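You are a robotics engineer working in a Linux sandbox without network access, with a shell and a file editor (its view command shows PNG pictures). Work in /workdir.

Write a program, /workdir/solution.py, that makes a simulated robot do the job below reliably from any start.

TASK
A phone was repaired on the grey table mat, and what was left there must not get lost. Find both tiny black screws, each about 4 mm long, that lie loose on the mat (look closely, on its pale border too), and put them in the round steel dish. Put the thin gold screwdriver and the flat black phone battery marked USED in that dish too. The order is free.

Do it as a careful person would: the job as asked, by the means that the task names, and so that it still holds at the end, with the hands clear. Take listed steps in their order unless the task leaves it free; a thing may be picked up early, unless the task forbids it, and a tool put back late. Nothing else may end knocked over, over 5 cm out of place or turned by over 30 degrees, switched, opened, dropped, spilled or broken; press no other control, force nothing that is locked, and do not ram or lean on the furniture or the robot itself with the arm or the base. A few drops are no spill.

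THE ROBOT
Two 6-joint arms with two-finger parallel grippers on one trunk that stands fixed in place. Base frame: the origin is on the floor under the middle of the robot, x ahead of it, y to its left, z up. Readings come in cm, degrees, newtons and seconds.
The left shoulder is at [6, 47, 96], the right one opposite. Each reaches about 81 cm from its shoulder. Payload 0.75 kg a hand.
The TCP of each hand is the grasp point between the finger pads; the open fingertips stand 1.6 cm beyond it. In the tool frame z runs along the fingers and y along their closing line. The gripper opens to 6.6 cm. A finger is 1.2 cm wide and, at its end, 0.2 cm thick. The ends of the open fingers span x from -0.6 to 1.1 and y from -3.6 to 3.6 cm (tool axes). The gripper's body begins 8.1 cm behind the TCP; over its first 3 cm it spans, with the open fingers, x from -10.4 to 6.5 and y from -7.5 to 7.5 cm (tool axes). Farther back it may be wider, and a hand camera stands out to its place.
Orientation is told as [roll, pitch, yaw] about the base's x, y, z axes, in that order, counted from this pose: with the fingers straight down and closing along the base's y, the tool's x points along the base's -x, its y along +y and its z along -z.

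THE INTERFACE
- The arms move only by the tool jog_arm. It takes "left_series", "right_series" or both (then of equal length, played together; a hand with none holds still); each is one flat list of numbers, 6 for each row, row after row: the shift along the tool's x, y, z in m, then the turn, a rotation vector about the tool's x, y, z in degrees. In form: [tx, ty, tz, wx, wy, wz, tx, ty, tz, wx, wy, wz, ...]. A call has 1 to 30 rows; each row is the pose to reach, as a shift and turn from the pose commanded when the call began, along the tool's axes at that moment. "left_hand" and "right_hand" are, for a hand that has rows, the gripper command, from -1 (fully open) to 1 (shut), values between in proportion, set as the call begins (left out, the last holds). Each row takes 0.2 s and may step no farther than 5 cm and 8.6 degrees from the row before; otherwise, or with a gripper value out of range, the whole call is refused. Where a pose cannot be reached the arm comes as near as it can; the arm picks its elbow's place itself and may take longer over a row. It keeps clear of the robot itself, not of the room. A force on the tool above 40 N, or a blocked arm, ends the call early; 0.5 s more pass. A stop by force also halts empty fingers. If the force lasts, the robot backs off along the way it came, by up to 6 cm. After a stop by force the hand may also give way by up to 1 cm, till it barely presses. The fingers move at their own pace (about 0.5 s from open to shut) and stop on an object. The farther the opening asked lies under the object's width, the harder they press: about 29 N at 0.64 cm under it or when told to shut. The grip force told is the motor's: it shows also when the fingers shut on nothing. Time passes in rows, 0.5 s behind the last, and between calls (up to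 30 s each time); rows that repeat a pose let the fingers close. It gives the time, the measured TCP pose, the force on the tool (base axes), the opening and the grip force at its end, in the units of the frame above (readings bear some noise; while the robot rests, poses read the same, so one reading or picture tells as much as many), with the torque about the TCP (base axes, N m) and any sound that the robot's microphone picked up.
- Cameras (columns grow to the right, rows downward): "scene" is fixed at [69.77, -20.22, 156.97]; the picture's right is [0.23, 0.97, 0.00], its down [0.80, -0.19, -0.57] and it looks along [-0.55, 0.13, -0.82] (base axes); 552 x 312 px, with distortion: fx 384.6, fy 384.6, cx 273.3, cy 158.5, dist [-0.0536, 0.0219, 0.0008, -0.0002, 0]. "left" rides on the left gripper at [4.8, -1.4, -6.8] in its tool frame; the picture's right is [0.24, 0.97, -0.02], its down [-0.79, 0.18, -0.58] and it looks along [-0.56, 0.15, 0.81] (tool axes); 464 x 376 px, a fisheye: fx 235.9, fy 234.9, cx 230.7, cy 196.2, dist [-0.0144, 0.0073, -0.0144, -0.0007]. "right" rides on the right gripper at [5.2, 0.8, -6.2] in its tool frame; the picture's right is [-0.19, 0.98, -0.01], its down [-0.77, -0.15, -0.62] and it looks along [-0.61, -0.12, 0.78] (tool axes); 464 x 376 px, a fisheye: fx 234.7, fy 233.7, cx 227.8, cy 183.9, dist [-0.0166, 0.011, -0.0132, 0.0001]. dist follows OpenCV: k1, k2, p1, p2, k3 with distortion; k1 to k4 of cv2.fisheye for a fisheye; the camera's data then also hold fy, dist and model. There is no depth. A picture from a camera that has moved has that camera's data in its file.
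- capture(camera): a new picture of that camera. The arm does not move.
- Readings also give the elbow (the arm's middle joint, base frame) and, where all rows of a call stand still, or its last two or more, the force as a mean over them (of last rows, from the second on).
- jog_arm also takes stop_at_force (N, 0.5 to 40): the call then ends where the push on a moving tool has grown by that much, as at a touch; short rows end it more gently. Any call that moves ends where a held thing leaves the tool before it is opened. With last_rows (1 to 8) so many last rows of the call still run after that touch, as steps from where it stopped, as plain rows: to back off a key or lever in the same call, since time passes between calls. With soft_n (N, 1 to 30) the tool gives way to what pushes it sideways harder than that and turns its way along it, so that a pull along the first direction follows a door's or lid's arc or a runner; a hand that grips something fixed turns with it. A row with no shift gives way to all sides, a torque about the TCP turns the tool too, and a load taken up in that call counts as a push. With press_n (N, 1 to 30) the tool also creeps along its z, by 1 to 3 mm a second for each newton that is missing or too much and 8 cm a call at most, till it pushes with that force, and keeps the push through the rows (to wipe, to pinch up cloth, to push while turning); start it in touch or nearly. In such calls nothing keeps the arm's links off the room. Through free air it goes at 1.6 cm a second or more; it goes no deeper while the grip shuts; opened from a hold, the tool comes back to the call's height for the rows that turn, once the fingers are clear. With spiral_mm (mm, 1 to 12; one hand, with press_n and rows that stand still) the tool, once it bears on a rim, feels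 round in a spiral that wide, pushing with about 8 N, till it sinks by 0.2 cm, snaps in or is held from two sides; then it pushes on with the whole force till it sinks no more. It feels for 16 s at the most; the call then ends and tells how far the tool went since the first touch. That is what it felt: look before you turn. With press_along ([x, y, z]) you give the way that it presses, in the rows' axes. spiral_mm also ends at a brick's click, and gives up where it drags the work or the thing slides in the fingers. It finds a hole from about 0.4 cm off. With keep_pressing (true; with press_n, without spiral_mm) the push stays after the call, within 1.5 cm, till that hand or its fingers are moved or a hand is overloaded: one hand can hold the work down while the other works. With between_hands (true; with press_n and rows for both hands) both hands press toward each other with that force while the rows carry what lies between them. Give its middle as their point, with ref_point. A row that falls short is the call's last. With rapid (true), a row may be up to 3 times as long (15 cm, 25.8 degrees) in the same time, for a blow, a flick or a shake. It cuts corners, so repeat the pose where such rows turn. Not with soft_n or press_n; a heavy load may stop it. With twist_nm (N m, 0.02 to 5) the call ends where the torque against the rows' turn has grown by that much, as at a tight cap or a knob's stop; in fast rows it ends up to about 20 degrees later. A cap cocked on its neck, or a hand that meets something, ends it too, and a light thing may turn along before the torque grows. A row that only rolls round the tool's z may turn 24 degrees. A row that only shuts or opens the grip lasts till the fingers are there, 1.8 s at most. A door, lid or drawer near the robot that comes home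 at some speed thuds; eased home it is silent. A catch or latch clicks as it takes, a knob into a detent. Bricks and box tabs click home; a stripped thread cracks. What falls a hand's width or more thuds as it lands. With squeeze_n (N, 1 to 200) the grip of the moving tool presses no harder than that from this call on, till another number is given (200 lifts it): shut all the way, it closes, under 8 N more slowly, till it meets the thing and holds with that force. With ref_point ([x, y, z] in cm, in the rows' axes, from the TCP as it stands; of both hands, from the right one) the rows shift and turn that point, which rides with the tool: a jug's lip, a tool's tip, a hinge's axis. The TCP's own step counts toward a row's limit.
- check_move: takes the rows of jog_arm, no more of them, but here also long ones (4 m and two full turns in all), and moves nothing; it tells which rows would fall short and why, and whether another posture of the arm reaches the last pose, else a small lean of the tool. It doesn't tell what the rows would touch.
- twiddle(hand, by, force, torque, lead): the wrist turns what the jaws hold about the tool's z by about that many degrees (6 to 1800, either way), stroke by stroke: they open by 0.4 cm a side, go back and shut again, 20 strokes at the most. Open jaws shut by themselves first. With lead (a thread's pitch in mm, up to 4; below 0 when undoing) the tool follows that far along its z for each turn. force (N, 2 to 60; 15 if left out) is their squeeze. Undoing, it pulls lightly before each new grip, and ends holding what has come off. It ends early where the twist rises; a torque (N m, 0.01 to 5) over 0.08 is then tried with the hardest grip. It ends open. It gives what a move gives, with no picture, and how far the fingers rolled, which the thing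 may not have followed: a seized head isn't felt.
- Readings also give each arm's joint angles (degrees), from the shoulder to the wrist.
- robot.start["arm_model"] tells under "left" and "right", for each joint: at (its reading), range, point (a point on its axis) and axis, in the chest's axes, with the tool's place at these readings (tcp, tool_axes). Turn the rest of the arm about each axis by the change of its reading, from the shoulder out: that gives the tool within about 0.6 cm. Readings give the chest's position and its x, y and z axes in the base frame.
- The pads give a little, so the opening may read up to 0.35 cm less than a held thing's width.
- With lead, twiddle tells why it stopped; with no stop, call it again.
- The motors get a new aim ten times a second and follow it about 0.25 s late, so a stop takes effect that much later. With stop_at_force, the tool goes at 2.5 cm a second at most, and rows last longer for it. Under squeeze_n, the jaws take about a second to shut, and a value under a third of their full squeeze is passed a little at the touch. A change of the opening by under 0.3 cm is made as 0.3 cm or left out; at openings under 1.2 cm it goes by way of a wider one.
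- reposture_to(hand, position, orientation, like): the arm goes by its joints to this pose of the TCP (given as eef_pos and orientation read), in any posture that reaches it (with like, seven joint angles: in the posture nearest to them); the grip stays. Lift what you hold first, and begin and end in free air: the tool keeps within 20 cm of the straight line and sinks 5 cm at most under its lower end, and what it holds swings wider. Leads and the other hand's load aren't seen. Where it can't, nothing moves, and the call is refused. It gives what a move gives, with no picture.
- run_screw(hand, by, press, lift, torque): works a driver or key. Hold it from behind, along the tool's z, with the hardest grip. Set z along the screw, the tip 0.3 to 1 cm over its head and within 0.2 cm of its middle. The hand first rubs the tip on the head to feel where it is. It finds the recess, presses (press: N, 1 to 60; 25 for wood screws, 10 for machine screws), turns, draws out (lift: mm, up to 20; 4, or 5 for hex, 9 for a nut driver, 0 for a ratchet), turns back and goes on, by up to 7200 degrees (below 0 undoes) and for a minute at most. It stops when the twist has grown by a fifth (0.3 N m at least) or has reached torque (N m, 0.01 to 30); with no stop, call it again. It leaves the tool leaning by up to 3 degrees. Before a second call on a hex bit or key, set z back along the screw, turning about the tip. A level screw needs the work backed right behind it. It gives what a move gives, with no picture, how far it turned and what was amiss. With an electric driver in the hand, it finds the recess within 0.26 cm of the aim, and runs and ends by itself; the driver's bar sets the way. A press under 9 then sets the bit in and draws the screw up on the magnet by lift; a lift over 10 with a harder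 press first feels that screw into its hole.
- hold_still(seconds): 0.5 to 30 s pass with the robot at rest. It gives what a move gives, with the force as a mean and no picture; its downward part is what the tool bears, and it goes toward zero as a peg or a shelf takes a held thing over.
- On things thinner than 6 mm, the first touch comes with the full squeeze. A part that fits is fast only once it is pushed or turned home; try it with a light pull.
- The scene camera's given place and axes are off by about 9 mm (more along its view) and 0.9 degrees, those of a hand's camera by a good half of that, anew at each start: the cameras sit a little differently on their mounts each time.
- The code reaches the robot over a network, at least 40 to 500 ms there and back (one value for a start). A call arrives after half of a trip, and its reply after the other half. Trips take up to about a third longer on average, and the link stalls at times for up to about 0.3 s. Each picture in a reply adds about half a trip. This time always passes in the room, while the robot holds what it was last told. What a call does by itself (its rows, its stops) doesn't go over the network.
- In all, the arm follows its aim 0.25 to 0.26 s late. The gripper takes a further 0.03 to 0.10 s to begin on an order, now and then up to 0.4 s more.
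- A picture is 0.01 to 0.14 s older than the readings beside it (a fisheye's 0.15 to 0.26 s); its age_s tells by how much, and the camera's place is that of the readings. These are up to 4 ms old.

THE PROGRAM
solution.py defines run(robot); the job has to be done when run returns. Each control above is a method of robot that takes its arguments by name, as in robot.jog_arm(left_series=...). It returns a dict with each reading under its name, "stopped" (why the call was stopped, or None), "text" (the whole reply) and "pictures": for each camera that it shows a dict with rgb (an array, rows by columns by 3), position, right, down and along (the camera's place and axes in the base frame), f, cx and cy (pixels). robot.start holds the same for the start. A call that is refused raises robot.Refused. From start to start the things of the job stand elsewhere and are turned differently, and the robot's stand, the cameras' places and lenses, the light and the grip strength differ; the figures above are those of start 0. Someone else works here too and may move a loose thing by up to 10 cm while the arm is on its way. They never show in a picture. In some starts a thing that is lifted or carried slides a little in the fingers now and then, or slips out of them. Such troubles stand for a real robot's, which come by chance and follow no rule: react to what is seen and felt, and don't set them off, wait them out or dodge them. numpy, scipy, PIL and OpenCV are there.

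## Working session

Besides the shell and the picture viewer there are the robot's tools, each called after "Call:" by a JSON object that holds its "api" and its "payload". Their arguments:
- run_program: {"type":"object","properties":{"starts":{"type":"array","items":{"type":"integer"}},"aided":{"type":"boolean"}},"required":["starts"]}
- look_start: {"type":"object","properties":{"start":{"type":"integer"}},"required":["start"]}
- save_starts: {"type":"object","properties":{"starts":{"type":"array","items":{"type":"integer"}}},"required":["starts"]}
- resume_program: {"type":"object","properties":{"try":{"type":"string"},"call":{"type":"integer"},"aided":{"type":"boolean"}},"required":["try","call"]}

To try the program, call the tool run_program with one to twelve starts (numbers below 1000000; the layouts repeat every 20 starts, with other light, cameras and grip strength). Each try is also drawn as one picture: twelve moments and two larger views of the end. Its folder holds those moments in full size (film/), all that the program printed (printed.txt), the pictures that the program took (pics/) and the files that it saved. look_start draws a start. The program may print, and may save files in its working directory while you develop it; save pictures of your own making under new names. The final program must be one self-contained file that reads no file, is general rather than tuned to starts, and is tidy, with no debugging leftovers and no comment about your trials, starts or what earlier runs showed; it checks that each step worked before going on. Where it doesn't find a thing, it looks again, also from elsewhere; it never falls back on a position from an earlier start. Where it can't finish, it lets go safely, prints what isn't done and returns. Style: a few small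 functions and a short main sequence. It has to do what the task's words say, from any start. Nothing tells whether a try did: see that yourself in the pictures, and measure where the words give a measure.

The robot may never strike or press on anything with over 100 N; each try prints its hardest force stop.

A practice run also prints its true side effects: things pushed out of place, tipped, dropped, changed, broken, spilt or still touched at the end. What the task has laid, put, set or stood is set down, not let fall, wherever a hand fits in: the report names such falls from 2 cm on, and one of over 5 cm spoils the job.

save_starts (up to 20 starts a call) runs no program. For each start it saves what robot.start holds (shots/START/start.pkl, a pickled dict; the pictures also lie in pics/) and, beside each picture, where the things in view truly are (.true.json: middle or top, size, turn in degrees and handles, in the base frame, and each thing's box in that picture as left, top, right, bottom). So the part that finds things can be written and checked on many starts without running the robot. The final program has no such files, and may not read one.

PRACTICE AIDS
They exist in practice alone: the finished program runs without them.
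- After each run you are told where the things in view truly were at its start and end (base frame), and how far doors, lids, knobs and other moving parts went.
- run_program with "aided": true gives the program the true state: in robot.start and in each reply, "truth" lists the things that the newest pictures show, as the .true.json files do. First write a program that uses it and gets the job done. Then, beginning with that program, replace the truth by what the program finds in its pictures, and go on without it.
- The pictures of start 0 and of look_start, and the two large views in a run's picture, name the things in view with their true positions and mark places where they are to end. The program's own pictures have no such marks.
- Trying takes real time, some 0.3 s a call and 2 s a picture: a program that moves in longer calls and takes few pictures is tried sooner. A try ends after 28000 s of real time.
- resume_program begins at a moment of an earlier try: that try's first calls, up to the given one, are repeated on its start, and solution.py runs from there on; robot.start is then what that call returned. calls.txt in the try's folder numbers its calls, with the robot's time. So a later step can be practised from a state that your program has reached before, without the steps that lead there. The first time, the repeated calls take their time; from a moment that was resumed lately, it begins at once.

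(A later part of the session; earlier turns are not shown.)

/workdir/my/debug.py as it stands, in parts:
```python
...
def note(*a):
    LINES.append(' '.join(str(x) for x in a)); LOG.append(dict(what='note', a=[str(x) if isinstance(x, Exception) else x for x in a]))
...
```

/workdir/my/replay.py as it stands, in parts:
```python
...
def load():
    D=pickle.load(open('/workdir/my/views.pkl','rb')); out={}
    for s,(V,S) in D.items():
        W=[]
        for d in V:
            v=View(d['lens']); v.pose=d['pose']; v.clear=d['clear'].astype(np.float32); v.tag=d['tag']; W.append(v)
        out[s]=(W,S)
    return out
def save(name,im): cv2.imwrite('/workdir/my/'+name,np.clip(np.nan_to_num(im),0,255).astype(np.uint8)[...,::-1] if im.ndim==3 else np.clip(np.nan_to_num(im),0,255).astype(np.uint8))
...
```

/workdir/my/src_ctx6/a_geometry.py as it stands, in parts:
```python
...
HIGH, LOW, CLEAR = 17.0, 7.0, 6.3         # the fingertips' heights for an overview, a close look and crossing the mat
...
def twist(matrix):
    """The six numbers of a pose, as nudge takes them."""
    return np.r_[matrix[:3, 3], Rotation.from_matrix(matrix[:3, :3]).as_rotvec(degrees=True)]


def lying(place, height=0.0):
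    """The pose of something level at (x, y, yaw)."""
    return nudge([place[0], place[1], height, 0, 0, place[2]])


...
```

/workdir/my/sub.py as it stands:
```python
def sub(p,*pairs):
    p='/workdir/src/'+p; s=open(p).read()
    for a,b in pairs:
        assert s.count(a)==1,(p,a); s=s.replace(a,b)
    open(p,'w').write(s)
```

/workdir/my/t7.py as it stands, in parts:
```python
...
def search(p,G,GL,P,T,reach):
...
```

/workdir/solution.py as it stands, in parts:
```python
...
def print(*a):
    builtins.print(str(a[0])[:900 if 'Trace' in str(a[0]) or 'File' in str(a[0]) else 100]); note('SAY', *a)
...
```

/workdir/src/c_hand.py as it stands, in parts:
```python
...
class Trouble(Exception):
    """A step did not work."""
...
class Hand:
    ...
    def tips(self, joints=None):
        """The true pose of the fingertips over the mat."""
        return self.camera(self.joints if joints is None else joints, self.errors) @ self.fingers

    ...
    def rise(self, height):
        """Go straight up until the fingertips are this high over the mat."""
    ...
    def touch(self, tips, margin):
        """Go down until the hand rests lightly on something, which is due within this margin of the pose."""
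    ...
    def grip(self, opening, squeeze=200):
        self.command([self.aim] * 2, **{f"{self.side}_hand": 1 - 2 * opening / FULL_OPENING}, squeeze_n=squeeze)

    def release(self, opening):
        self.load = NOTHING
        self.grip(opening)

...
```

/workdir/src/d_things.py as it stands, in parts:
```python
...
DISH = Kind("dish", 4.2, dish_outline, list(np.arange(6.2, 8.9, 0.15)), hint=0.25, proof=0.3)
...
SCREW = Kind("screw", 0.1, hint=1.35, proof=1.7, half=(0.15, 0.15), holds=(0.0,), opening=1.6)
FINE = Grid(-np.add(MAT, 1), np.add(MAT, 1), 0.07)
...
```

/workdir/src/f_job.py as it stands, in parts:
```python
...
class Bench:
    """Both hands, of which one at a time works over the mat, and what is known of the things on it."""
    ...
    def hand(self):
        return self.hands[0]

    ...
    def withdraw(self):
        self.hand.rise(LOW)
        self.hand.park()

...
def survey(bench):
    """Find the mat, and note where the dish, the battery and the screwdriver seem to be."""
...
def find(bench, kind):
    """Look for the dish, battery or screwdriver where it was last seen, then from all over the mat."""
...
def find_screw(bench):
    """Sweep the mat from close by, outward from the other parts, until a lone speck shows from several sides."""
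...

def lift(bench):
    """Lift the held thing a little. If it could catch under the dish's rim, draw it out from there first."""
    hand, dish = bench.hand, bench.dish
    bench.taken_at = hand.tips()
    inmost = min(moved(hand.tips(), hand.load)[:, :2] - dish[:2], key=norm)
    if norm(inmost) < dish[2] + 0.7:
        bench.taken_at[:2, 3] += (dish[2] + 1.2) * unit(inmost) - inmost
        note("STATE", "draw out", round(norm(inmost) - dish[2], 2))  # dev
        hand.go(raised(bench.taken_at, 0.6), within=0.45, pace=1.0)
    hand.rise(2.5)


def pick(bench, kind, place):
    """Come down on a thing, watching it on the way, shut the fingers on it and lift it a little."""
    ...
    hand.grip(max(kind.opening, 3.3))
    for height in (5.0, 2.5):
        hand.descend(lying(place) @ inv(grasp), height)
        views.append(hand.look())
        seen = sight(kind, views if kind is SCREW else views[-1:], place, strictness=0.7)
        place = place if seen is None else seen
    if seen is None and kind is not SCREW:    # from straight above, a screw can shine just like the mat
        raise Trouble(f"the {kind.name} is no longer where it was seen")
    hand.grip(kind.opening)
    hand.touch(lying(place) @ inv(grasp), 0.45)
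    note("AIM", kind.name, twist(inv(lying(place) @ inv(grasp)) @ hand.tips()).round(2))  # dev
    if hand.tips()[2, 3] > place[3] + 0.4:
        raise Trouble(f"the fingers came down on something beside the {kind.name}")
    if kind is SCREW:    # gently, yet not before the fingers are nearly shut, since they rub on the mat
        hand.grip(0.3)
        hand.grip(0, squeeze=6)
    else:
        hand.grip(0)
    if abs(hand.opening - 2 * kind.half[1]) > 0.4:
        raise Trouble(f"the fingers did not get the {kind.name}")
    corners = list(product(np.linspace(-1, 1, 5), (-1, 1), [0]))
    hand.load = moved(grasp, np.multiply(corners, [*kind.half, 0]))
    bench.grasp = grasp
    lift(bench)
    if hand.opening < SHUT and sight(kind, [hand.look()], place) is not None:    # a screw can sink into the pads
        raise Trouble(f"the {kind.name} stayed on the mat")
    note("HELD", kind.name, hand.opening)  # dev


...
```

Call:
{"api": "run_program", "payload": {"starts": [1,3,6,9,12,17], "aided": true}}

```text
start 1: the program ran to its end; ended at 1490 s after 1203 calls; force stops 0; side effects: none; picture: runs/033_start1/film.png
truly, at the start (base frame, cm): steel parts dish middle [36.3, 1.0, 79.0], turned 40.0 degrees; precision screwdriver middle [34.7, 17.1, 77.4], turned 128.0 degrees; used phone battery middle [33.9, -13.4, 77.2], turned 161.0 degrees; table mat middle [44.1, 4.8, 76.9], turned -92.0 degrees; red glasses middle [43.4, 25.8, 78.8], turned -61.0 degrees; red glasses left arm middle [43.9, 25.6, 77.6], turned to -0.0 degrees (shut 0.0, open 84.0); red glasses right arm middle [43.7, 26.4, 77.4], turned to -0.0 degrees (shut 0.0, open 84.0); black glasses middle [50.7, 24.0, 78.8], turned -48.0 degrees; green phone middle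 [55.6, 1.2, 77.5], turned 176.0 degrees; black glasses left arm middle [51.2, 23.9, 77.6], turned to -0.0 degrees (shut 0.0, open 84.0); black glasses right arm middle [50.8, 24.7, 77.5], turned to -0.0 degrees (shut 0.0, open 84.0); black pry stick middle [71.5, -4.6, 77.1], turned -85.0 degrees
truly, at the end (base frame, cm): steel parts dish middle [36.3, 1.0, 79.0], turned 40.0 degrees; precision screwdriver middle [34.7, 17.1, 77.4], turned 128.0 degrees; used phone battery middle [34.1, -13.4, 77.2], turned 162.0 degrees; red glasses middle [43.4, 25.8, 78.8], turned -61.0 degrees; red glasses right arm middle [43.6, 26.4, 77.4], turned to -0.0 degrees (shut 0.0, open 84.0); red glasses left arm middle [43.9, 25.6, 77.6], turned to -0.0 degrees (shut 0.0, open 84.0); black glasses middle [50.7, 24.0, 78.8], turned -48.0 degrees; black glasses right arm middle [50.8, 24.7, 77.5], turned to -0.0 degrees (shut 0.0, open 84.0); black glasses left arm middle [51.2, 23.9, 77.6], turned to -0.0 degrees (shut 0.0, open 84.0)
truly, parts that move: red glasses left arm turns from 0 (shut) to 84 (open) degrees: -0 at the start, -0 to -0 on the way, -0 at the end; red glasses right arm turns from 0 (shut) to 84 (open) degrees: -0 at the start, -0 to -0 on the way, -0 at the end; black glasses left arm turns from 0 (shut) to 84 (open) degrees: -0 at the start, -0 to -0 on the way, -0 at the end; black glasses right arm turns from 0 (shut) to 84 (open) degrees: -0 at the start, -0 to -0 on the way, -0 at the end; screwdriver swivel cap turns from 0 (shut) to 360 (open) degrees: -0 at the start, -0 to -0 on the way, 0 at the end; phone volume rocker turns from 0 (shut) to 3 (open) degrees: 0 at the start, 0 to 0 on the way, 0 at the end

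start 3: the program ran to its end; ended at 1312 s after 1134 calls; force stops 1, the hardest at 40 N; side effects: none; picture: runs/033_start3/film.png
truly, at the start (base frame, cm): steel parts dish middle [38.4, 3.4, 78.8], turned 93.0 degrees; precision screwdriver middle [30.5, 21.4, 77.0], turned 10.0 degrees; used phone battery middle [43.8, -10.5, 76.8], turned -6.0 degrees; table mat middle [41.0, 12.4, 76.5], turned -89.0 degrees; green phone middle [52.7, 9.5, 77.1], turned 179.0 degrees; red glasses middle [39.2, 33.4, 78.4], turned -58.0 degrees; red glasses left arm middle [39.6, 33.2, 77.2], turned to -0.0 degrees (shut 0.0, open 84.0); black glasses middle [46.5, 31.9, 78.5], turned -45.0 degrees; red glasses right arm middle [39.3, 34.0, 77.1], turned to -0.0 degrees (shut 0.0, open 84.0); black glasses left arm middle [47.1, 32.0, 77.2], turned to -0.0 degrees (shut 0.0, open 84.0); black glasses right arm middle [46.6, 32.7, 77.1], turned to -0.0 degrees (shut 0.0, open 84.0)
truly, at the end (base frame, cm): steel parts dish middle [38.5, 3.4, 78.8], turned 92.0 degrees; precision screwdriver middle [30.6, 21.4, 77.0], turned 10.0 degrees; used phone battery middle [43.8, -10.5, 76.8], turned -6.0 degrees; red glasses middle [39.2, 33.4, 78.4], turned -58.0 degrees; red glasses right arm middle [39.4, 34.0, 77.1], turned to -0.0 degrees (shut 0.0, open 84.0); red glasses left arm middle [39.6, 33.2, 77.2], turned to -0.0 degrees (shut 0.0, open 84.0); black glasses middle [46.5, 32.0, 78.5], turned -45.0 degrees; black glasses right arm middle [46.6, 32.7, 77.1], turned to -0.0 degrees (shut 0.0, open 84.0); black glasses left arm middle [47.1, 32.0, 77.2], turned to -0.0 degrees (shut 0.0, open 84.0); glasses case lid middle [63.5, 51.5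, 79.7], turned to -0.0 degrees (shut 0.0, open 95.0); glasses case middle [63.6, 51.5, 77.4], turned -89.0 degrees; screwdriver swivel cap middle [31.5, 16.1, 77.0], turned to 0.0 degrees (shut 0.0, open 360.0)
truly, parts that move: red glasses left arm turns from 0 (shut) to 84 (open) degrees: -0 at the start, -0 to -0 on the way, -0 at the end; red glasses right arm turns from 0 (shut) to 84 (open) degrees: -0 at the start, -0 to -0 on the way, -0 at the end; black glasses left arm turns from 0 (shut) to 84 (open) degrees: -0 at the start, -0 to -0 on the way, -0 at the end; black glasses right arm turns from 0 (shut) to 84 (open) degrees: -0 at the start, -0 to -0 on the way, -0 at the end; glasses case lid turns from 0 (shut) to 95 (open) degrees: -0 at the start, -0 to -0 on the way, -0 at the end; screwdriver swivel cap turns from 0 (shut) to 360 (open) degrees: -0 at the start, -0 to -0 on the way, 0 at the end; phone volume rocker turns from 0 (shut) to 3 (open) degrees: -0 at the start, -0 to -0 on the way, -0 at the end; phone power button slides from 0 (shut) to 1 (open) mm: -0 at the start, -0 to -0 on the way, -0 at the end

start 6: the program ran to its end; ended at 1474 s after 1121 calls; force stops 1, the hardest at 40 N; side effects: none; picture: runs/033_start6/film.png
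truly, at the start (base frame, cm): steel parts dish middle [44.6, 9.3, 79.1], turned -87.0 degrees; precision screwdriver middle [36.9, 20.2, 77.5], turned -145.0 degrees; used phone battery middle [36.6, -15.6, 77.2], turned 97.0 degrees; red glasses middle [46.1, 30.1, 78.9], turned -53.0 degrees; table mat middle [49.9, 9.5, 77.0], turned -83.0 degrees; red glasses left arm middle [46.6, 30.0, 77.7], turned to -0.0 degrees (shut 0.0, open 84.0); red glasses right arm middle [46.3, 30.8, 77.5], turned to -0.0 degrees (shut 0.0, open 84.0); black glasses middle [53.5, 29.4, 79.0], turned -39.0 degrees; black glasses left arm middle [54.1, 29.5, 77.7], turned to -0.0 degrees (shut 0.0, open 84.0); black glasses right arm middle [53.6, 30.2, 77.5], turned to -0.0 degrees (shut 0.0, open 84.0); green phone middle [61.8, 7.6, 77.6], turned -176.0 degrees
truly, at the end (base frame, cm): steel parts dish middle [44.6, 9.3, 79.1], turned -87.0 degrees; precision screwdriver middle [36.9, 20.2, 77.5], turned -145.0 degrees; used phone battery middle [36.6, -15.6, 77.2], turned 97.0 degrees; red glasses middle [46.1, 30.1, 78.9], turned -53.0 degrees; red glasses right arm middle [46.3, 30.7, 77.5], turned to -0.0 degrees (shut 0.0, open 84.0); red glasses left arm middle [46.6, 30.0, 77.7], turned to -0.0 degrees (shut 0.0, open 84.0); black glasses middle [53.5, 29.4, 79.0], turned -39.0 degrees; black glasses right arm middle [53.6, 30.1, 77.5], turned to -0.0 degrees (shut 0.0, open 84.0); black glasses left arm middle [54.1, 29.4, 77.7], turned to -0.0 degrees (shut 0.0, open 84.0)
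truly, parts that move: red glasses left arm turns from 0 (shut) to 84 (open) degrees: -0 at the start, -0 to -0 on the way, -0 at the end; red glasses right arm turns from 0 (shut) to 84 (open) degrees: -0 at the start, -0 to -0 on the way, -0 at the end; black glasses left arm turns from 0 (shut) to 84 (open) degrees: -0 at the start, -0 to -0 on the way, -0 at the end; black glasses right arm turns from 0 (shut) to 84 (open) degrees: -0 at the start, -0 to -0 on the way, -0 at the end; glasses case lid turns from 0 (shut) to 95 (open) degrees: -0 at the start, -0 to -0 on the way, -0 at the end; screwdriver swivel cap turns from 0 (shut) to 360 (open) degrees: -0 at the start, -0 to -0 on the way, -0 at the end; phone volume rocker turns from 0 (shut) to 3 (open) degrees: -0 at the start, -0 to -0 on the way, 0 at the end; phone power button slides from 0 (shut) to 1 (open) mm: -0 at the start, -0 to -0 on the way, -0 at the end

start 9: the program ran to its end; ended at 1068 s after 903 calls; force stops 0; side effects: none; picture: runs/033_start9/film.png
truly, at the start (base frame, cm): steel parts dish middle [38.8, 2.0, 78.7], turned 94.0 degrees; precision screwdriver middle [35.7, 15.1, 77.0], turned -65.0 degrees; used phone battery middle [32.8, -18.6, 76.8], turned 137.0 degrees; screwdriver swivel cap middle [30.7, 12.9, 77.0], turned to -0.0 degrees (shut 0.0, open 360.0); table mat middle [44.9, 7.4, 76.5], turned -85.0 degrees; red glasses middle [41.7, 28.2, 78.5], turned -54.0 degrees; red glasses left arm middle [42.1, 28.0, 77.2], turned to -0.0 degrees (shut 0.0, open 84.0); green phone middle [56.7, 5.3, 77.1], turned -177.0 degrees; red glasses right arm middle [41.8, 28.8, 77.0], turned to -0.0 degrees (shut 0.0, open 84.0); black glasses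 middle [49.1, 27.3, 78.4], turned -41.0 degrees; black glasses left arm middle [49.6, 27.3, 77.2], turned to -0.0 degrees (shut 0.0, open 84.0); black glasses right arm middle [49.1, 28.0, 77.0], turned to -0.0 degrees (shut 0.0, open 84.0); yellow sim card middle [68.7, 12.5, 76.4], turned -96.0 degrees; black pry stick middle [70.1, -4.6, 76.7], turned -81.0 degrees
truly, at the end (base frame, cm): steel parts dish middle [38.8, 2.0, 78.7], turned 94.0 degrees; precision screwdriver middle [35.7, 15.2, 77.0], turned -65.0 degrees; used phone battery middle [32.8, -18.6, 76.8], turned 137.0 degrees; red glasses middle [41.7, 28.2, 78.5], turned -54.0 degrees; red glasses right arm middle [41.8, 28.9, 77.0], turned to -0.0 degrees (shut 0.0, open 84.0); red glasses left arm middle [42.2, 28.1, 77.2], turned to -0.0 degrees (shut 0.0, open 84.0); black glasses middle [49.1, 27.3, 78.4], turned -41.0 degrees; black glasses right arm middle [49.1, 28.0, 77.0], turned to -0.0 degrees (shut 0.0, open 84.0); black glasses left arm middle [49.6, 27.3, 77.2], turned to -0.0 degrees (shut 0.0, open 84.0); glasses case lid middle [64.8, 47.9, 79.7], turned to -0.0 degrees (shut 0.0, open 95.0); glasses case middle [64.9, 47.9, 77.3], turned -85.0 degrees
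truly, parts that move: screwdriver swivel cap turns from 0 (shut) to 360 (open) degrees: -0 at the start, -0 to -0 on the way, -0 at the end; red glasses left arm turns from 0 (shut) to 84 (open) degrees: -0 at the start, -0 to -0 on the way, -0 at the end; red glasses right arm turns from 0 (shut) to 84 (open) degrees: -0 at the start, -0 to -0 on the way, -0 at the end; black glasses left arm turns from 0 (shut) to 84 (open) degrees: -0 at the start, -0 to -0 on the way, -0 at the end; black glasses right arm turns from 0 (shut) to 84 (open) degrees: -0 at the start, -0 to -0 on the way, -0 at the end; glasses case lid turns from 0 (shut) to 95 (open) degrees: -0 at the start, -0 to -0 on the way, -0 at the end; phone volume rocker turns from 0 (shut) to 3 (open) degrees: 0 at the start, 0 to 0 on the way, 0 at the end

start 12: the program ran to its end; ended at 1236 s after 1081 calls; force stops 0; side effects: screw on the floor; picture: runs/033_start12/film.png
truly, at the start (base frame, cm): steel parts dish middle [57.2, -49.9, 78.6], turned 59.0 degrees; precision screwdriver middle [62.6, -37.3, 76.9], turned 102.0 degrees; used phone battery middle [51.2, -64.0, 76.7], turned 154.0 degrees; table mat middle [63.9, -52.9, 76.4], turned -132.0 degrees
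truly, at the end (base frame, cm): steel parts dish middle [57.2, -49.9, 78.6], turned 59.0 degrees; precision screwdriver middle [62.6, -37.3, 76.9], turned 102.0 degrees; used phone battery middle [51.2, -64.0, 76.7], turned 154.0 degrees; table mat middle [64.1, -52.9, 76.4], turned -132.0 degrees
truly, parts that move: red glasses left arm turns from 0 (shut) to 84 (open) degrees: -0 at the start, -0 to -0 on the way, -0 at the end; red glasses right arm turns from 0 (shut) to 84 (open) degrees: -0 at the start, -0 to -0 on the way, -0 at the end; black glasses left arm turns from 0 (shut) to 84 (open) degrees: -0 at the start, -0 to -0 on the way, -0 at the end; black glasses right arm turns from 0 (shut) to 84 (open) degrees: -0 at the start, -0 to -0 on the way, -0 at the end; screwdriver swivel cap turns from 0 (shut) to 360 (open) degrees: -0 at the start, -0 to -0 on the way, -0 at the end; phone volume rocker turns from 0 (shut) to 3 (open) degrees: -0 at the start, -0 to -0 on the way, 0 at the end

start 17: the program ran to its end; ended at 1141 s after 933 calls; force stops 0; side effects: none; picture: runs/033_start17/film.png
truly, at the start (base frame, cm): steel parts dish middle [41.9, -2.9, 78.8], turned -117.0 degrees; precision screwdriver middle [35.1, 16.8, 77.2], turned 64.0 degrees; used phone battery middle [43.1, -19.2, 76.9], turned 10.0 degrees; screwdriver swivel cap middle [40.0, 14.4, 77.2], turned to 0.0 degrees (shut 0.0, open 360.0); table mat middle [48.1, 7.4, 76.7], turned -85.0 degrees; red glasses middle [44.9, 28.2, 78.6], turned -54.0 degrees; red glasses left arm middle [45.4, 28.0, 77.4], turned to -0.0 degrees (shut 0.0, open 84.0); red glasses right arm middle [45.0, 28.8, 77.2], turned to -0.0 degrees (shut 0.0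, open 84.0); black glasses middle [52.3, 27.2, 78.6], turned -41.0 degrees; black glasses left arm middle [52.9, 27.3, 77.3], turned to -0.0 degrees (shut 0.0, open 84.0); black glasses right arm middle [52.4, 27.9, 77.2], turned to -0.0 degrees (shut 0.0, open 84.0); green phone middle [59.9, 5.2, 77.3], turned -177.0 degrees
truly, at the end (base frame, cm): steel parts dish middle [41.9, -2.9, 78.8], turned -117.0 degrees; precision screwdriver middle [35.1, 16.8, 77.2], turned 64.0 degrees; used phone battery middle [43.1, -19.1, 76.9], turned 10.0 degrees; red glasses middle [44.9, 28.1, 78.6], turned -54.0 degrees; red glasses right arm middle [45.0, 28.8, 77.2], turned to -0.0 degrees (shut 0.0, open 84.0); red glasses left arm middle [45.4, 28.0, 77.4], turned to -0.0 degrees (shut 0.0, open 84.0); black glasses middle [52.3, 27.2, 78.6], turned -41.0 degrees; black glasses right arm middle [52.3, 27.9, 77.2], turned to -0.0 degrees (shut 0.0, open 84.0); black glasses left arm middle [52.8, 27.2, 77.3], turned to -0.0 degrees (shut 0.0, open 84.0); glasses case lid middle [68.0, 47.9, 79.8], turned to -0.0 degrees (shut 0.0, open 95.0)
truly, parts that move: screwdriver swivel cap turns from 0 (shut) to 360 (open) degrees: 0 at the start, 0 to 0 on the way, 0 at the end; red glasses left arm turns from 0 (shut) to 84 (open) degrees: -0 at the start, -0 to -0 on the way, -0 at the end; red glasses right arm turns from 0 (shut) to 84 (open) degrees: -0 at the start, -0 to -0 on the way, -0 at the end; black glasses left arm turns from 0 (shut) to 84 (open) degrees: -0 at the start, -0 to -0 on the way, -0 at the end; black glasses right arm turns from 0 (shut) to 84 (open) degrees: -0 at the start, -0 to -0 on the way, -0 at the end; glasses case lid turns from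 0 (shut) to 95 (open) degrees: -0 at the start, -0 to -0 on the way, -0 at the end
```

```bash
cd /workdir && cp my/final_ctx5a.py solution.py && cat > my/t62.py <<'E'
import glob,sys,numpy as np,collections
S=collections.defaultdict(list)
for f in sorted(glob.glob(f'/workdir/runs/{sys.argv[1]}*/trace.txt')):
    out=''
    for l in open(f):
        if l.startswith('SOUND'): out+=' THUD'
        if l.startswith('STOP'): out+=' (slip)' if 'left the tool' in l else ' (stop)'
        if l.startswith('VAR'):
            a=l.split(); out+=('\n  ' if a[1]=='0' else ' ')+a[2]+'%d'%round(100*float(a[-3]))+'?'*(a[3]=='0')
            if a[3]=='1': S[a[2]].append((float(a[4]),float(a[-3]),float(a[-2]),float(a[1])))
    print(f.split('/')[3],out)
for k,r in sorted(S.items()):
    r=np.array(r); st=(abs(r[:,0]-.195)<.02); print(k,len(r),'standing',st.sum(),'stay',(abs(r[st,1]-.195)<.02).sum(),'empty',(r[:,1]<.08).sum(),'shift',abs(r[:,2]).mean().round(2),abs(r[:,2]).max())
E
python3 my/t62.py 033; grep -B14 -A5 SOUND runs/033_start12/trace.txt | cut -c1-150 | head -50
```

```text
033_start1 
  B20 C17 B17 B20 C17 B20 A20 C20 A20 B20 C17 A20 B20 A20 B20 B34 C17 C20 C14 C17 C20
  C17 A20 C17 B31 A34 A20 C17 B17 B20 A20 B17 A20 A20 C17 B20 C17 B20 C20 C17 B20 B20
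033_start12 
  B21 C21 A23 C17 C23 B15 B19 B17 B19 C17 C19 C21 A21 A23 B21 B23 B23 B17 A23 C19 C19
  C23 B19 B15 A23 B17 A19 C21 B17 C21 C19 C23 A21 C17 C21 C17 B21 THUD B0 A0?
033_start17 
  C20 A20 B20 A20 A20 C20 B20 B20 B20 A0 C16 C20 B0 A0
  A20 A20 C31 B31 A31 B31 A0 A20 A20 C20 C8 B0 C20 B20 C16 B20 B0 A0
033_start3 
  C19 A29 B32 A29 C19 A19 B19 A19 C17 B19 C17 C17 B19 A19 B17 A19 A19 A21 A19 C19 C17
  C19 A19 B19 C17 A29 B29 A34 C27 B34 C27 B19 A0 B21 B0 A19 (stop) A0 A0
033_start6 
  A20 C16 A20 A20 C20 C20 B20 C20 C20 B20 A20 B16 C20 A20 C23 C16 B20 B20 A20 C20 B20
  C20 B16 C20 B20 B20 C20 C16 C20 B31 C31 C31 B8 B31 (slip) A0 (stop) A0
033_start9 
  A20 B20 A31 A31 A31 B31 A20 B20 A0 A0
  B20 A31 B31 A0 B20 C20 A20 B20 B16 C20 B20 A16 B20 B20 A0 C16 C20 A20 A20 A20 C20
A 68 standing 40 stay 29 empty 13 shift 0.06 0.34
B 76 standing 40 stay 25 empty 5 shift 0.07 0.42
C 73 standing 47 stay 22 empty 0 shift 0.05 0.23
    call1027 t1174 r n5 [-17.32 -21.67   3.42] tilt 1 lag [-0.17 -0.25  0.3   0.24 -0.13 -0.45] el 125 fz 4.6 F 5 op 3.31 
    call1028 t1176 r n5 [-17.31 -21.66   2.6 ] tilt 1 lag [-0.17 -0.34  0.39  0.33 -0.11 -0.19] el 125 fz 5.8 F 6 op 3.31 
  view54 call1029 right m55 corr [0.06 0.03 0.02] ff True
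speck 1 0.262 16.35 [-17.56 -21.74]
    call1030 t1177 r n2 [-17.21 -21.63   2.55] tilt 1 lag [-0.13 -0.38  0.32  0.23  0.2  -0.08] el 126 fz 4.8 F 5 op 1.61 G
    call1031 t1179 r n5 [-17.39 -21.61   1.33] tilt 0 lag [-0.14 -0.38  0.35  0.21 -0.32  0.06] el 126 fz 5.1 F 7 op 1.61 
    call1032 t1180 r n4 [-17.23 -21.63   0.59] tilt 0 lag [ 0.06 -0.4   0.52  0.   -0.39  0.23] el 125 fz 7.2 F 7 op 1.61 
    call1033 t1181 r n1 [-17.16 -21.59   0.48] tilt 0 lag [ 0.04 -0.39  0.51  0.05 -0.28  0.12] el 126 fz 6.2 F 6 op 1.61 
    call1034 t1182 r n1 [-17.18 -21.6    0.44] tilt 0 lag [ 0.05 -0.18  0.4  -0.01 -0.28  0.18] el 126 fz 5.9 F 7 op 1.61 
    call1035 t1182 r n1 [-17.17 -21.6    0.28] tilt 0 lag [ 0.07 -0.25  0.4  -0.01 -0.21  0.2 ] el 126 fz 7.2 F 7 op 1.61 
    call1036 t1183 r n1 [-17.15 -21.6    0.16] tilt 0 lag [ 0.08 -0.27  0.45 -0.01 -0.23  0.21] el 126 fz 5.8 F 6 op 1.61 
    call1037 t1184 r n1 [-17.14 -21.59   0.11] tilt 0 lag [ 0.03 -0.11  0.37  0.1  -0.2   0.08] el 126 fz 8.5 F 9 op 1.61 
    call1038 t1185 r n1 [-17.14 -21.58   0.08] tilt 0 lag [ 0.01  0.03  0.4   0.1  -0.37  0.06] el 126 fz 12.3 F 12 op 1.61 
    call1039 t1186 r n1 [-17.15 -21.58   0.09] tilt 0 lag [-0.08 -1.1   0.15  0.26 -0.21 -0.24] el 126 fz 1.0 F 8 op 1.61 
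SOUND heard: thud, thud
    call1040 t1187 r n2 [-17.11 -21.51   0.1 ] tilt 0 lag [-0.15 -1.12  0.2   0.21 -0.16 -0.27] el 126 fz 0.1 F 3 op 0.0 G
    call1041 t1188 r n2 [-17.11 -21.51   0.1 ] tilt 0 lag [-0.15 -1.12  0.2   0.21 -0.16 -0.27] el 126 fz 0.8 F 3 op 0.0 G
    call1042 t1190 r n5 [-17.12 -21.56   1.41] tilt 1 lag [-0.14 -2.44 -0.21  0.4   0.34 -0.46] el 126 fz -11.4 F 11 op 0.0 
VAR 16 B 1 0.21 0.00 0.00 0.0 0.03 0.09
    call1043 t1191 r n4 [-16.82 -21.46   0.5 ] tilt 1 lag [-0.11 -0.43  0.04  0.3   0.32 -0.42] el 126 fz 6.0 F 7 op 0.0 
```

```bash
cd /workdir/my && cat > t63.py <<'E'
import glob,sys,re,pickle,numpy as np
np.set_printoptions(suppress=True,precision=2,linewidth=200)
P=lambda s:np.array(re.search(r'\[([^]]*)\]',s).group(1).split(),float)
R=[]
for f in sorted(glob.glob(f'/workdir/runs/{sys.argv[1]}*/trace.txt')):
    V=[l for l in pickle.load(open(f[:-9]+'log.pkl','rb')) if l['what']=='view']
    L=[l for l in open(f) if not l.startswith(('SOUND','STOP'))]
    for i,l in enumerate(L):
        if l.startswith('VAR') and l.split()[3]=='1':
            j=max(k for k in range(i) if L[k].startswith('speck')); n=int(re.search(r'view(\d+)',L[j-1]).group(1))
            G=[k for k in range(j,i) if L[k].rstrip().endswith('G')]; a=l.split()
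            ax=V[n]['tips'][:2,:2]
            e=lambda k:(P(L[j])-P(L[k])[:2])@ax
            R.append((int(f.split('start')[1].split('/')[0]),int(a[1]),'ABCDEF'.index(a[2]),*e(G[1]-2),*e(G[1]-1),*e(G[1]),P(L[G[1]-1])[2]-P(L[G[1]-2])[2],*map(float,a[4:8])))
R=np.array(R); np.save('R.npy',R)
print('start n var | touch xy | eased xy | closed xy | rise | before op1 op2 held')
print('std',R[:,3:9].std(0),'mean',R[:,3:9].mean(0))
print(R[(R[:,-1]<.12)]); print(); print(R[(abs(R[:,5])>.25)]); print(); print(R[(R[:,-1]>.26)&(R[:,-4]<.24)])
E
python3 t63.py 033; grep -A3 "AIM screw " ../runs/031_start6/trace.txt | cut -c1-140; grep -B2 "AIM screw " ../runs/031_start6/trace.txt | cut -c1-140
```

```text
start n var | touch xy | eased xy | closed xy | rise | before op1 op2 held
std [0.14 0.08 0.14 0.08 0.15 0.12] mean [-0.06  0.02 -0.06  0.02 -0.05  0.02]
[[12.   16.    1.    0.42  0.15  0.41  0.15  0.49  0.12  0.01  0.21  0.    0.    0.  ]
 [17.    9.    0.   -0.05  0.05 -0.05  0.05 -0.05  0.03  0.01  0.2   0.35  0.    0.  ]
 [17.   12.    1.    0.07 -0.1   0.07 -0.1   0.12 -0.04  0.    0.2   0.    0.    0.  ]
 [17.   13.    0.   -0.18  0.01 -0.18  0.01 -0.17 -0.05  0.    0.    0.39  0.    0.  ]
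 [17.    6.    0.   -0.01  0.14 -0.    0.15 -0.07  0.18  0.    0.31  0.27  0.    0.  ]
 [17.   10.    2.   -0.14  0.   -0.13 -0.   -0.15  0.01  0.01  0.2   0.66  0.08  0.08]
 [17.   11.    1.   -0.17  0.13 -0.16  0.12 -0.14  0.09  0.01  0.08  0.    0.    0.  ]
 [17.   16.    1.   -0.11  0.05 -0.11  0.05 -0.13  0.08  0.    0.2   0.    0.    0.  ]
 [17.   17.    0.    0.04  0.02  0.04  0.03  0.04  0.05  0.01  0.    0.27  0.    0.  ]
 [ 3.   11.    0.   -0.18  0.06 -0.17  0.06 -0.15 -0.14  0.01  0.19  0.25  0.    0.  ]
 [ 3.   13.    1.   -0.56 -0.03 -0.56 -0.03 -0.52 -0.15  0.01  0.21  0.    0.    0.  ]
 [ 3.   15.    0.   -0.1  -0.07 -0.11 -0.08 -0.12 -0.08  0.    0.19  0.36  0.    0.  ]
 [ 3.   16.    0.   -0.17  0.07 -0.17  0.07 -0.1   0.03  0.01  0.    0.21  0.    0.  ]
 [ 6.   11.    1.    0.04 -0.02  0.08 -0.09  0.23 -0.11  0.06  0.31  0.08  0.08  0.08]
 [ 6.   13.    0.   -0.01 -0.07 -0.01 -0.06 -0.   -0.02  0.    0.31  0.23  0.2   0.  ]
 [ 6.   14.    0.    0.05  0.02  0.05  0.03  0.07 -0.08  0.    0.    0.39  0.    0.  ]
 [ 9.    8.    0.   -0.04  0.03 -0.02  0.04  0.07  0.06  0.01  0.2   0.39  0.    0.  ]
 [ 9.    9.    0.    0.06 -0.03  0.07 -0.03  0.11 -0.01  0.03  0.    0.23  0.    0.  ]
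 [ 9.    3.    0.    0.5   0.09  0.39  0.09  0.47  0.16 -0.04  0.31  0.23  0.    0.  ]
 [ 9.   14.    0.   -0.13  0.   -0.18  0.   -0.14  0.02  0.12  0.2   0.39  0.    0.  ]]

[[12.    8.    1.   -0.3  -0.08 -0.3  -0.08 -0.29  0.    0.    0.17  0.19  0.19  0.19]
 [12.   16.    1.    0.42  0.15  0.41  0.15  0.49  0.12  0.01  0.21  0.    0.    0.  ]
 [17.    2.    1.   -0.3  -0.08 -0.3  -0.08 -0.29 -0.04  0.01  0.2   0.2   0.2   0.2 ]
 [17.    6.    1.   -0.28 -0.05 -0.28 -0.05 -0.23 -0.23  0.    0.2   0.2   0.2   0.2 ]
 [17.   10.    2.   -0.23  0.   -0.28 -0.   -0.3  -0.01  0.01  0.    0.62  0.16  0.16]
 [17.    2.    2.   -0.49 -0.34 -0.5  -0.35 -0.49 -0.36  0.01  0.2   0.78  0.31  0.31]
 [ 3.    5.    0.    0.29 -0.04  0.31 -0.03  0.32 -0.03  0.01  0.19  0.38  0.19  0.19]
 [ 3.    8.    2.   -0.21 -0.01 -0.3   0.04 -0.24  0.06  0.04  0.19  0.76  0.17  0.17]
 [ 3.   17.    0.   -0.26  0.13 -0.26  0.13 -0.15  0.05  0.01  0.19  0.34  0.21  0.21]
 [ 3.   19.    2.   -0.36  0.21 -0.36  0.21 -0.34  0.23  0.01  0.19  0.76  0.19  0.19]
 [ 3.    0.    2.   -0.36 -0.08 -0.36 -0.06 -0.35  0.14  0.01  0.2   0.73  0.19  0.19]
 [ 3.    2.    1.   -0.24 -0.05 -0.26 -0.04 -0.37 -0.06  0.02  0.19  0.19  0.19  0.19]
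 [ 3.    6.    0.   -0.39  0.08 -0.39  0.08 -0.29  0.12  0.01  0.29  0.34  0.34  0.34]
 [ 3.   10.    1.   -0.17 -0.02 -0.31 -0.01 -0.33 -0.05  0.04  0.27  0.19  0.19  0.19]
 [ 3.   13.    1.   -0.56 -0.03 -0.56 -0.03 -0.52 -0.15  0.01  0.21  0.    0.    0.  ]
 [ 3.   14.    0.    0.32  0.06  0.27  0.02  0.21 -0.15 -0.02  0.    0.23  0.19  0.19]
 [ 6.   13.    0.   -0.26  0.19 -0.26  0.21 -0.32  0.57 -0.01  0.2   0.39  0.2   0.2 ]
 [ 6.   15.    2.   -0.33 -0.09 -0.33 -0.09 -0.34 -0.07 -0.01  0.23  0.62  0.16  0.16]
 [ 6.   16.    1.   -0.6  -0.11 -0.6  -0.11 -0.66 -0.05 -0.01  0.16  0.2   0.2   0.2 ]
 [ 6.   18.    0.   -0.51  0.08 -0.53  0.09 -0.52  0.15 -0.01  0.2   0.23  0.2   0.2 ]
 [ 6.   20.    1.   -0.45 -0.14 -0.46 -0.15 -0.43 -0.57 -0.01  0.2   0.2   0.2   0.2 ]
 [ 9.    1.    1.   -0.27  0.07 -0.31  0.07 -0.34  0.04  0.01  0.2   0.2   0.2   0.2 ]
 [ 9.    3.    0.    0.5   0.09  0.39  0.09  0.47  0.16 -0.04  0.31  0.23  0.    0.  ]
 [ 9.    8.    1.   -0.18  0.06 -0.27  0.06 -0.15  0.16  0.05  0.2   0.16  0.16  0.16]
 [ 9.   17.    0.   -0.25  0.02 -0.25  0.02 -0.23 -0.03  0.    0.2   0.39  0.2   0.2 ]]

[[ 1.   15.    1.   -0.02  0.07 -0.02  0.08  0.12 -0.1   0.    0.2   0.34  0.34  0.34]
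 [ 1.    3.    1.   -0.06  0.07 -0.07  0.07 -0.05  0.26  0.    0.17  0.31  0.31  0.31]
 [17.    2.    2.   -0.49 -0.34 -0.5  -0.35 -0.49 -0.36  0.01  0.2   0.78  0.31  0.31]
 [ 3.    1.    0.   -0.18 -0.01 -0.18 -0.03 -0.21 -0.21  0.    0.19  0.38  0.29  0.29]
 [ 3.    4.    0.    0.03  0.28  0.03  0.3   0.01  0.33  0.01  0.17  0.36  0.29  0.29]
 [ 6.    8.    1.    0.03  0.01  0.03  0.03  0.01  0.21  0.    0.2   0.31  0.31  0.31]
 [ 6.   12.    1.   -0.1   0.01 -0.09  0.01 -0.06 -0.27  0.01  0.08  0.31  0.31  0.31]
 [ 9.    2.    0.    0.02  0.02  0.04  0.02  0.03  0.08  0.    0.2   0.27  0.31  0.31]
 [ 9.    1.    0.    0.17  0.16  0.17  0.16  0.11  0.28  0.    0.2   0.35  0.31  0.31]]
AIM screw [ 0.21  0.04 -0.02  0.52  0.59  0.35]
    call55 t104 r n2 [ -8.36 -25.33   0.02] tilt 1 lag [-0.55 -0.19 -0.09 -0.1  -0.56 -0.2 ] el 80 fz 8.1 F 15 op 0.27 G
SOUND heard: thud, thud
    call56 t105 r n2 [ -8.33 -25.35   0.01] tilt 1 lag [-0.56 -0.15 -0.19  0.02 -0.41 -0.28] el 80 fz 9.4 F 15 op 0.0 G
--
AIM screw [-0.15  0.07 -0.02  0.23 -0.99 -0.14]
    call135 t230 l n2 [-17.71 -11.21   0.09] tilt 6 lag [ 0.04 -0.25 -0.61  0.08  0.41  0.03] el 58 fz 2.2 F 13 op 0.23 G
    call136 t232 l n2 [-17.75 -11.23   0.09] tilt 6 lag [ 0.07 -0.25 -0.6  -0.15  0.39  0.15] el 58 fz 4.1 F 7 op 0.2 G
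    call137 t234 l n5 [-17.85 -10.94   0.86] tilt 5 lag [-0.08 -3.61 -0.01  0.04 -0.36  0.1 ] el 57 fz -8.8 F 9 op 0.2 
    call53 t101 r n1 [ -8.13 -25.75   0.02] tilt 1 lag [ 0.01  0.01 -0.19 -0.1  -0.65 -0.05] el 80 fz 8.7 F 13 op 1.6 
    call54 t102 r n1 [ -8.13 -25.75   0.02] tilt 1 lag [ 0.01 -0.13 -0.21 -0.09 -0.5  -0.05] el 80 fz 7.3 F 15 op 1.6 
AIM screw [ 0.21  0.04 -0.02  0.52  0.59  0.35]
--
    call133 t228 l n1 [-17.78 -11.3    0.08] tilt 6 lag [ 0.01  0.04 -0.45 -0.15  0.04  0.1 ] el 58 fz 6.8 F 11 op 1.6 
    call134 t229 l n1 [-17.79 -11.3    0.08] tilt 6 lag [ 0.01 -0.3  -0.55 -0.15  0.48  0.1 ] el 58 fz 4.2 F 12 op 1.6 
AIM screw [-0.15  0.07 -0.02  0.23 -0.99 -0.14]
```

```bash
cd /workdir/my && python3 - <<'E'
from sub import sub
sub('f_job.py',('''    hand.grip(kind.opening)
    hand.touch(lying(place) @ inv(grasp), 0.45)
    note("AIM", kind.name, twist(inv(lying(place) @ inv(grasp)) @ hand.tips()).round(2))  # dev
    if hand.tips()[2, 3] > place[3] + 0.4:
        raise Trouble(f"the fingers came down on something beside the {kind.name}")
    if kind is SCREW:    # gently, yet not before the fingers are nearly shut, since they rub on the mat
        hand.grip(0.3)
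        hand.grip(0, squeeze=6)
    else:
        hand.grip(0)
    if abs(hand.opening - 2 * kind.half[1]) > 0.4:
        raise Trouble(f"the fingers did not get the {kind.name}")
''','''    shut_on(hand, kind, lying(place) @ inv(grasp))
'''),
('''def lift(bench):''','''def shut_on(hand, kind, tips):
    """Put the open fingers down round a thing, and shut them."""
    hand.grip(kind.opening)
    for tries_left in range(5, -1, -1):
        hand.touch(tips, 0.45)
        note("AIM", kind.name, twist(inv(tips) @ hand.tips()).round(2))  # dev
        if kind is not SCREW or norm((hand.tips() - tips)[:2, 3]) < 0.23:    # from a pad's edge a screw springs away
            break
        if not tries_left:
            raise Trouble("the fingers keep missing the screw's middle")
        hand.rise(1.8)
    if hand.tips()[2, 3] > kind.height + 0.4:
        raise Trouble(f"the fingers came down on something beside the {kind.name}")
    if kind is SCREW:    # gently and from close by, so that it is not knocked about
        hand.grip(0.7)
    hand.grip(0, squeeze=6 if kind is SCREW else 200)
    if abs(hand.opening - 2 * kind.half[1]) > 0.35:
        raise Trouble(f"the fingers did not get the {kind.name}")


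def lift(bench):'''))
E
grep -h "^HELD" ../runs/0{18,24,28,29,30,31}*/trace.txt | awk '{print $2, int($3*20)/20}' | sort | uniq -c | tr '\n' ';'
cat > x11.py <<'E'
# dev experiment: the real pick of a screw, many times
def _run(robot):
    bench = Bench(robot); survey(bench); bench.dish = find(bench, DISH); rng = np.random.default_rng(int(bench.dish[2] * 1000))
    for life in range(2):
        place = find_screw(bench)
        for n in range(14):
            place[2] = rng.uniform(0, 15)
            try:
                pick(bench, SCREW, place); hand = bench.hand
                note('VAR', n, 'C', 1, 0, hand.opening, 0, 0)
                hand.touch(bench.taken_at, 0.6); place[:2] = (hand.tips() @ bench.grasp)[:2, 3]
            except Trouble as t: note('TROUBLE', t)
            bench.hand.release(1.6); bench.hand.rise(LOW)
        bench.tried += 9 * (norm(FINE.xy - place[:2], axis=2) < 1.0)
    bench.withdraw()
E
cd .. && ./build.sh my/x11.py
```

```text
     52 battery 5.35;     25 battery 5.4;      3 screw 0;      1 screw 0.1;      8 screw 0.15;     23 screw 0.2;      3 screw 0.25;     10 screw 0.3;      1 screw 0.35;      1 screwdriver 0.35;      3 screwdriver 0.65;     39 screwdriver 0.7;1211 solution.py
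```

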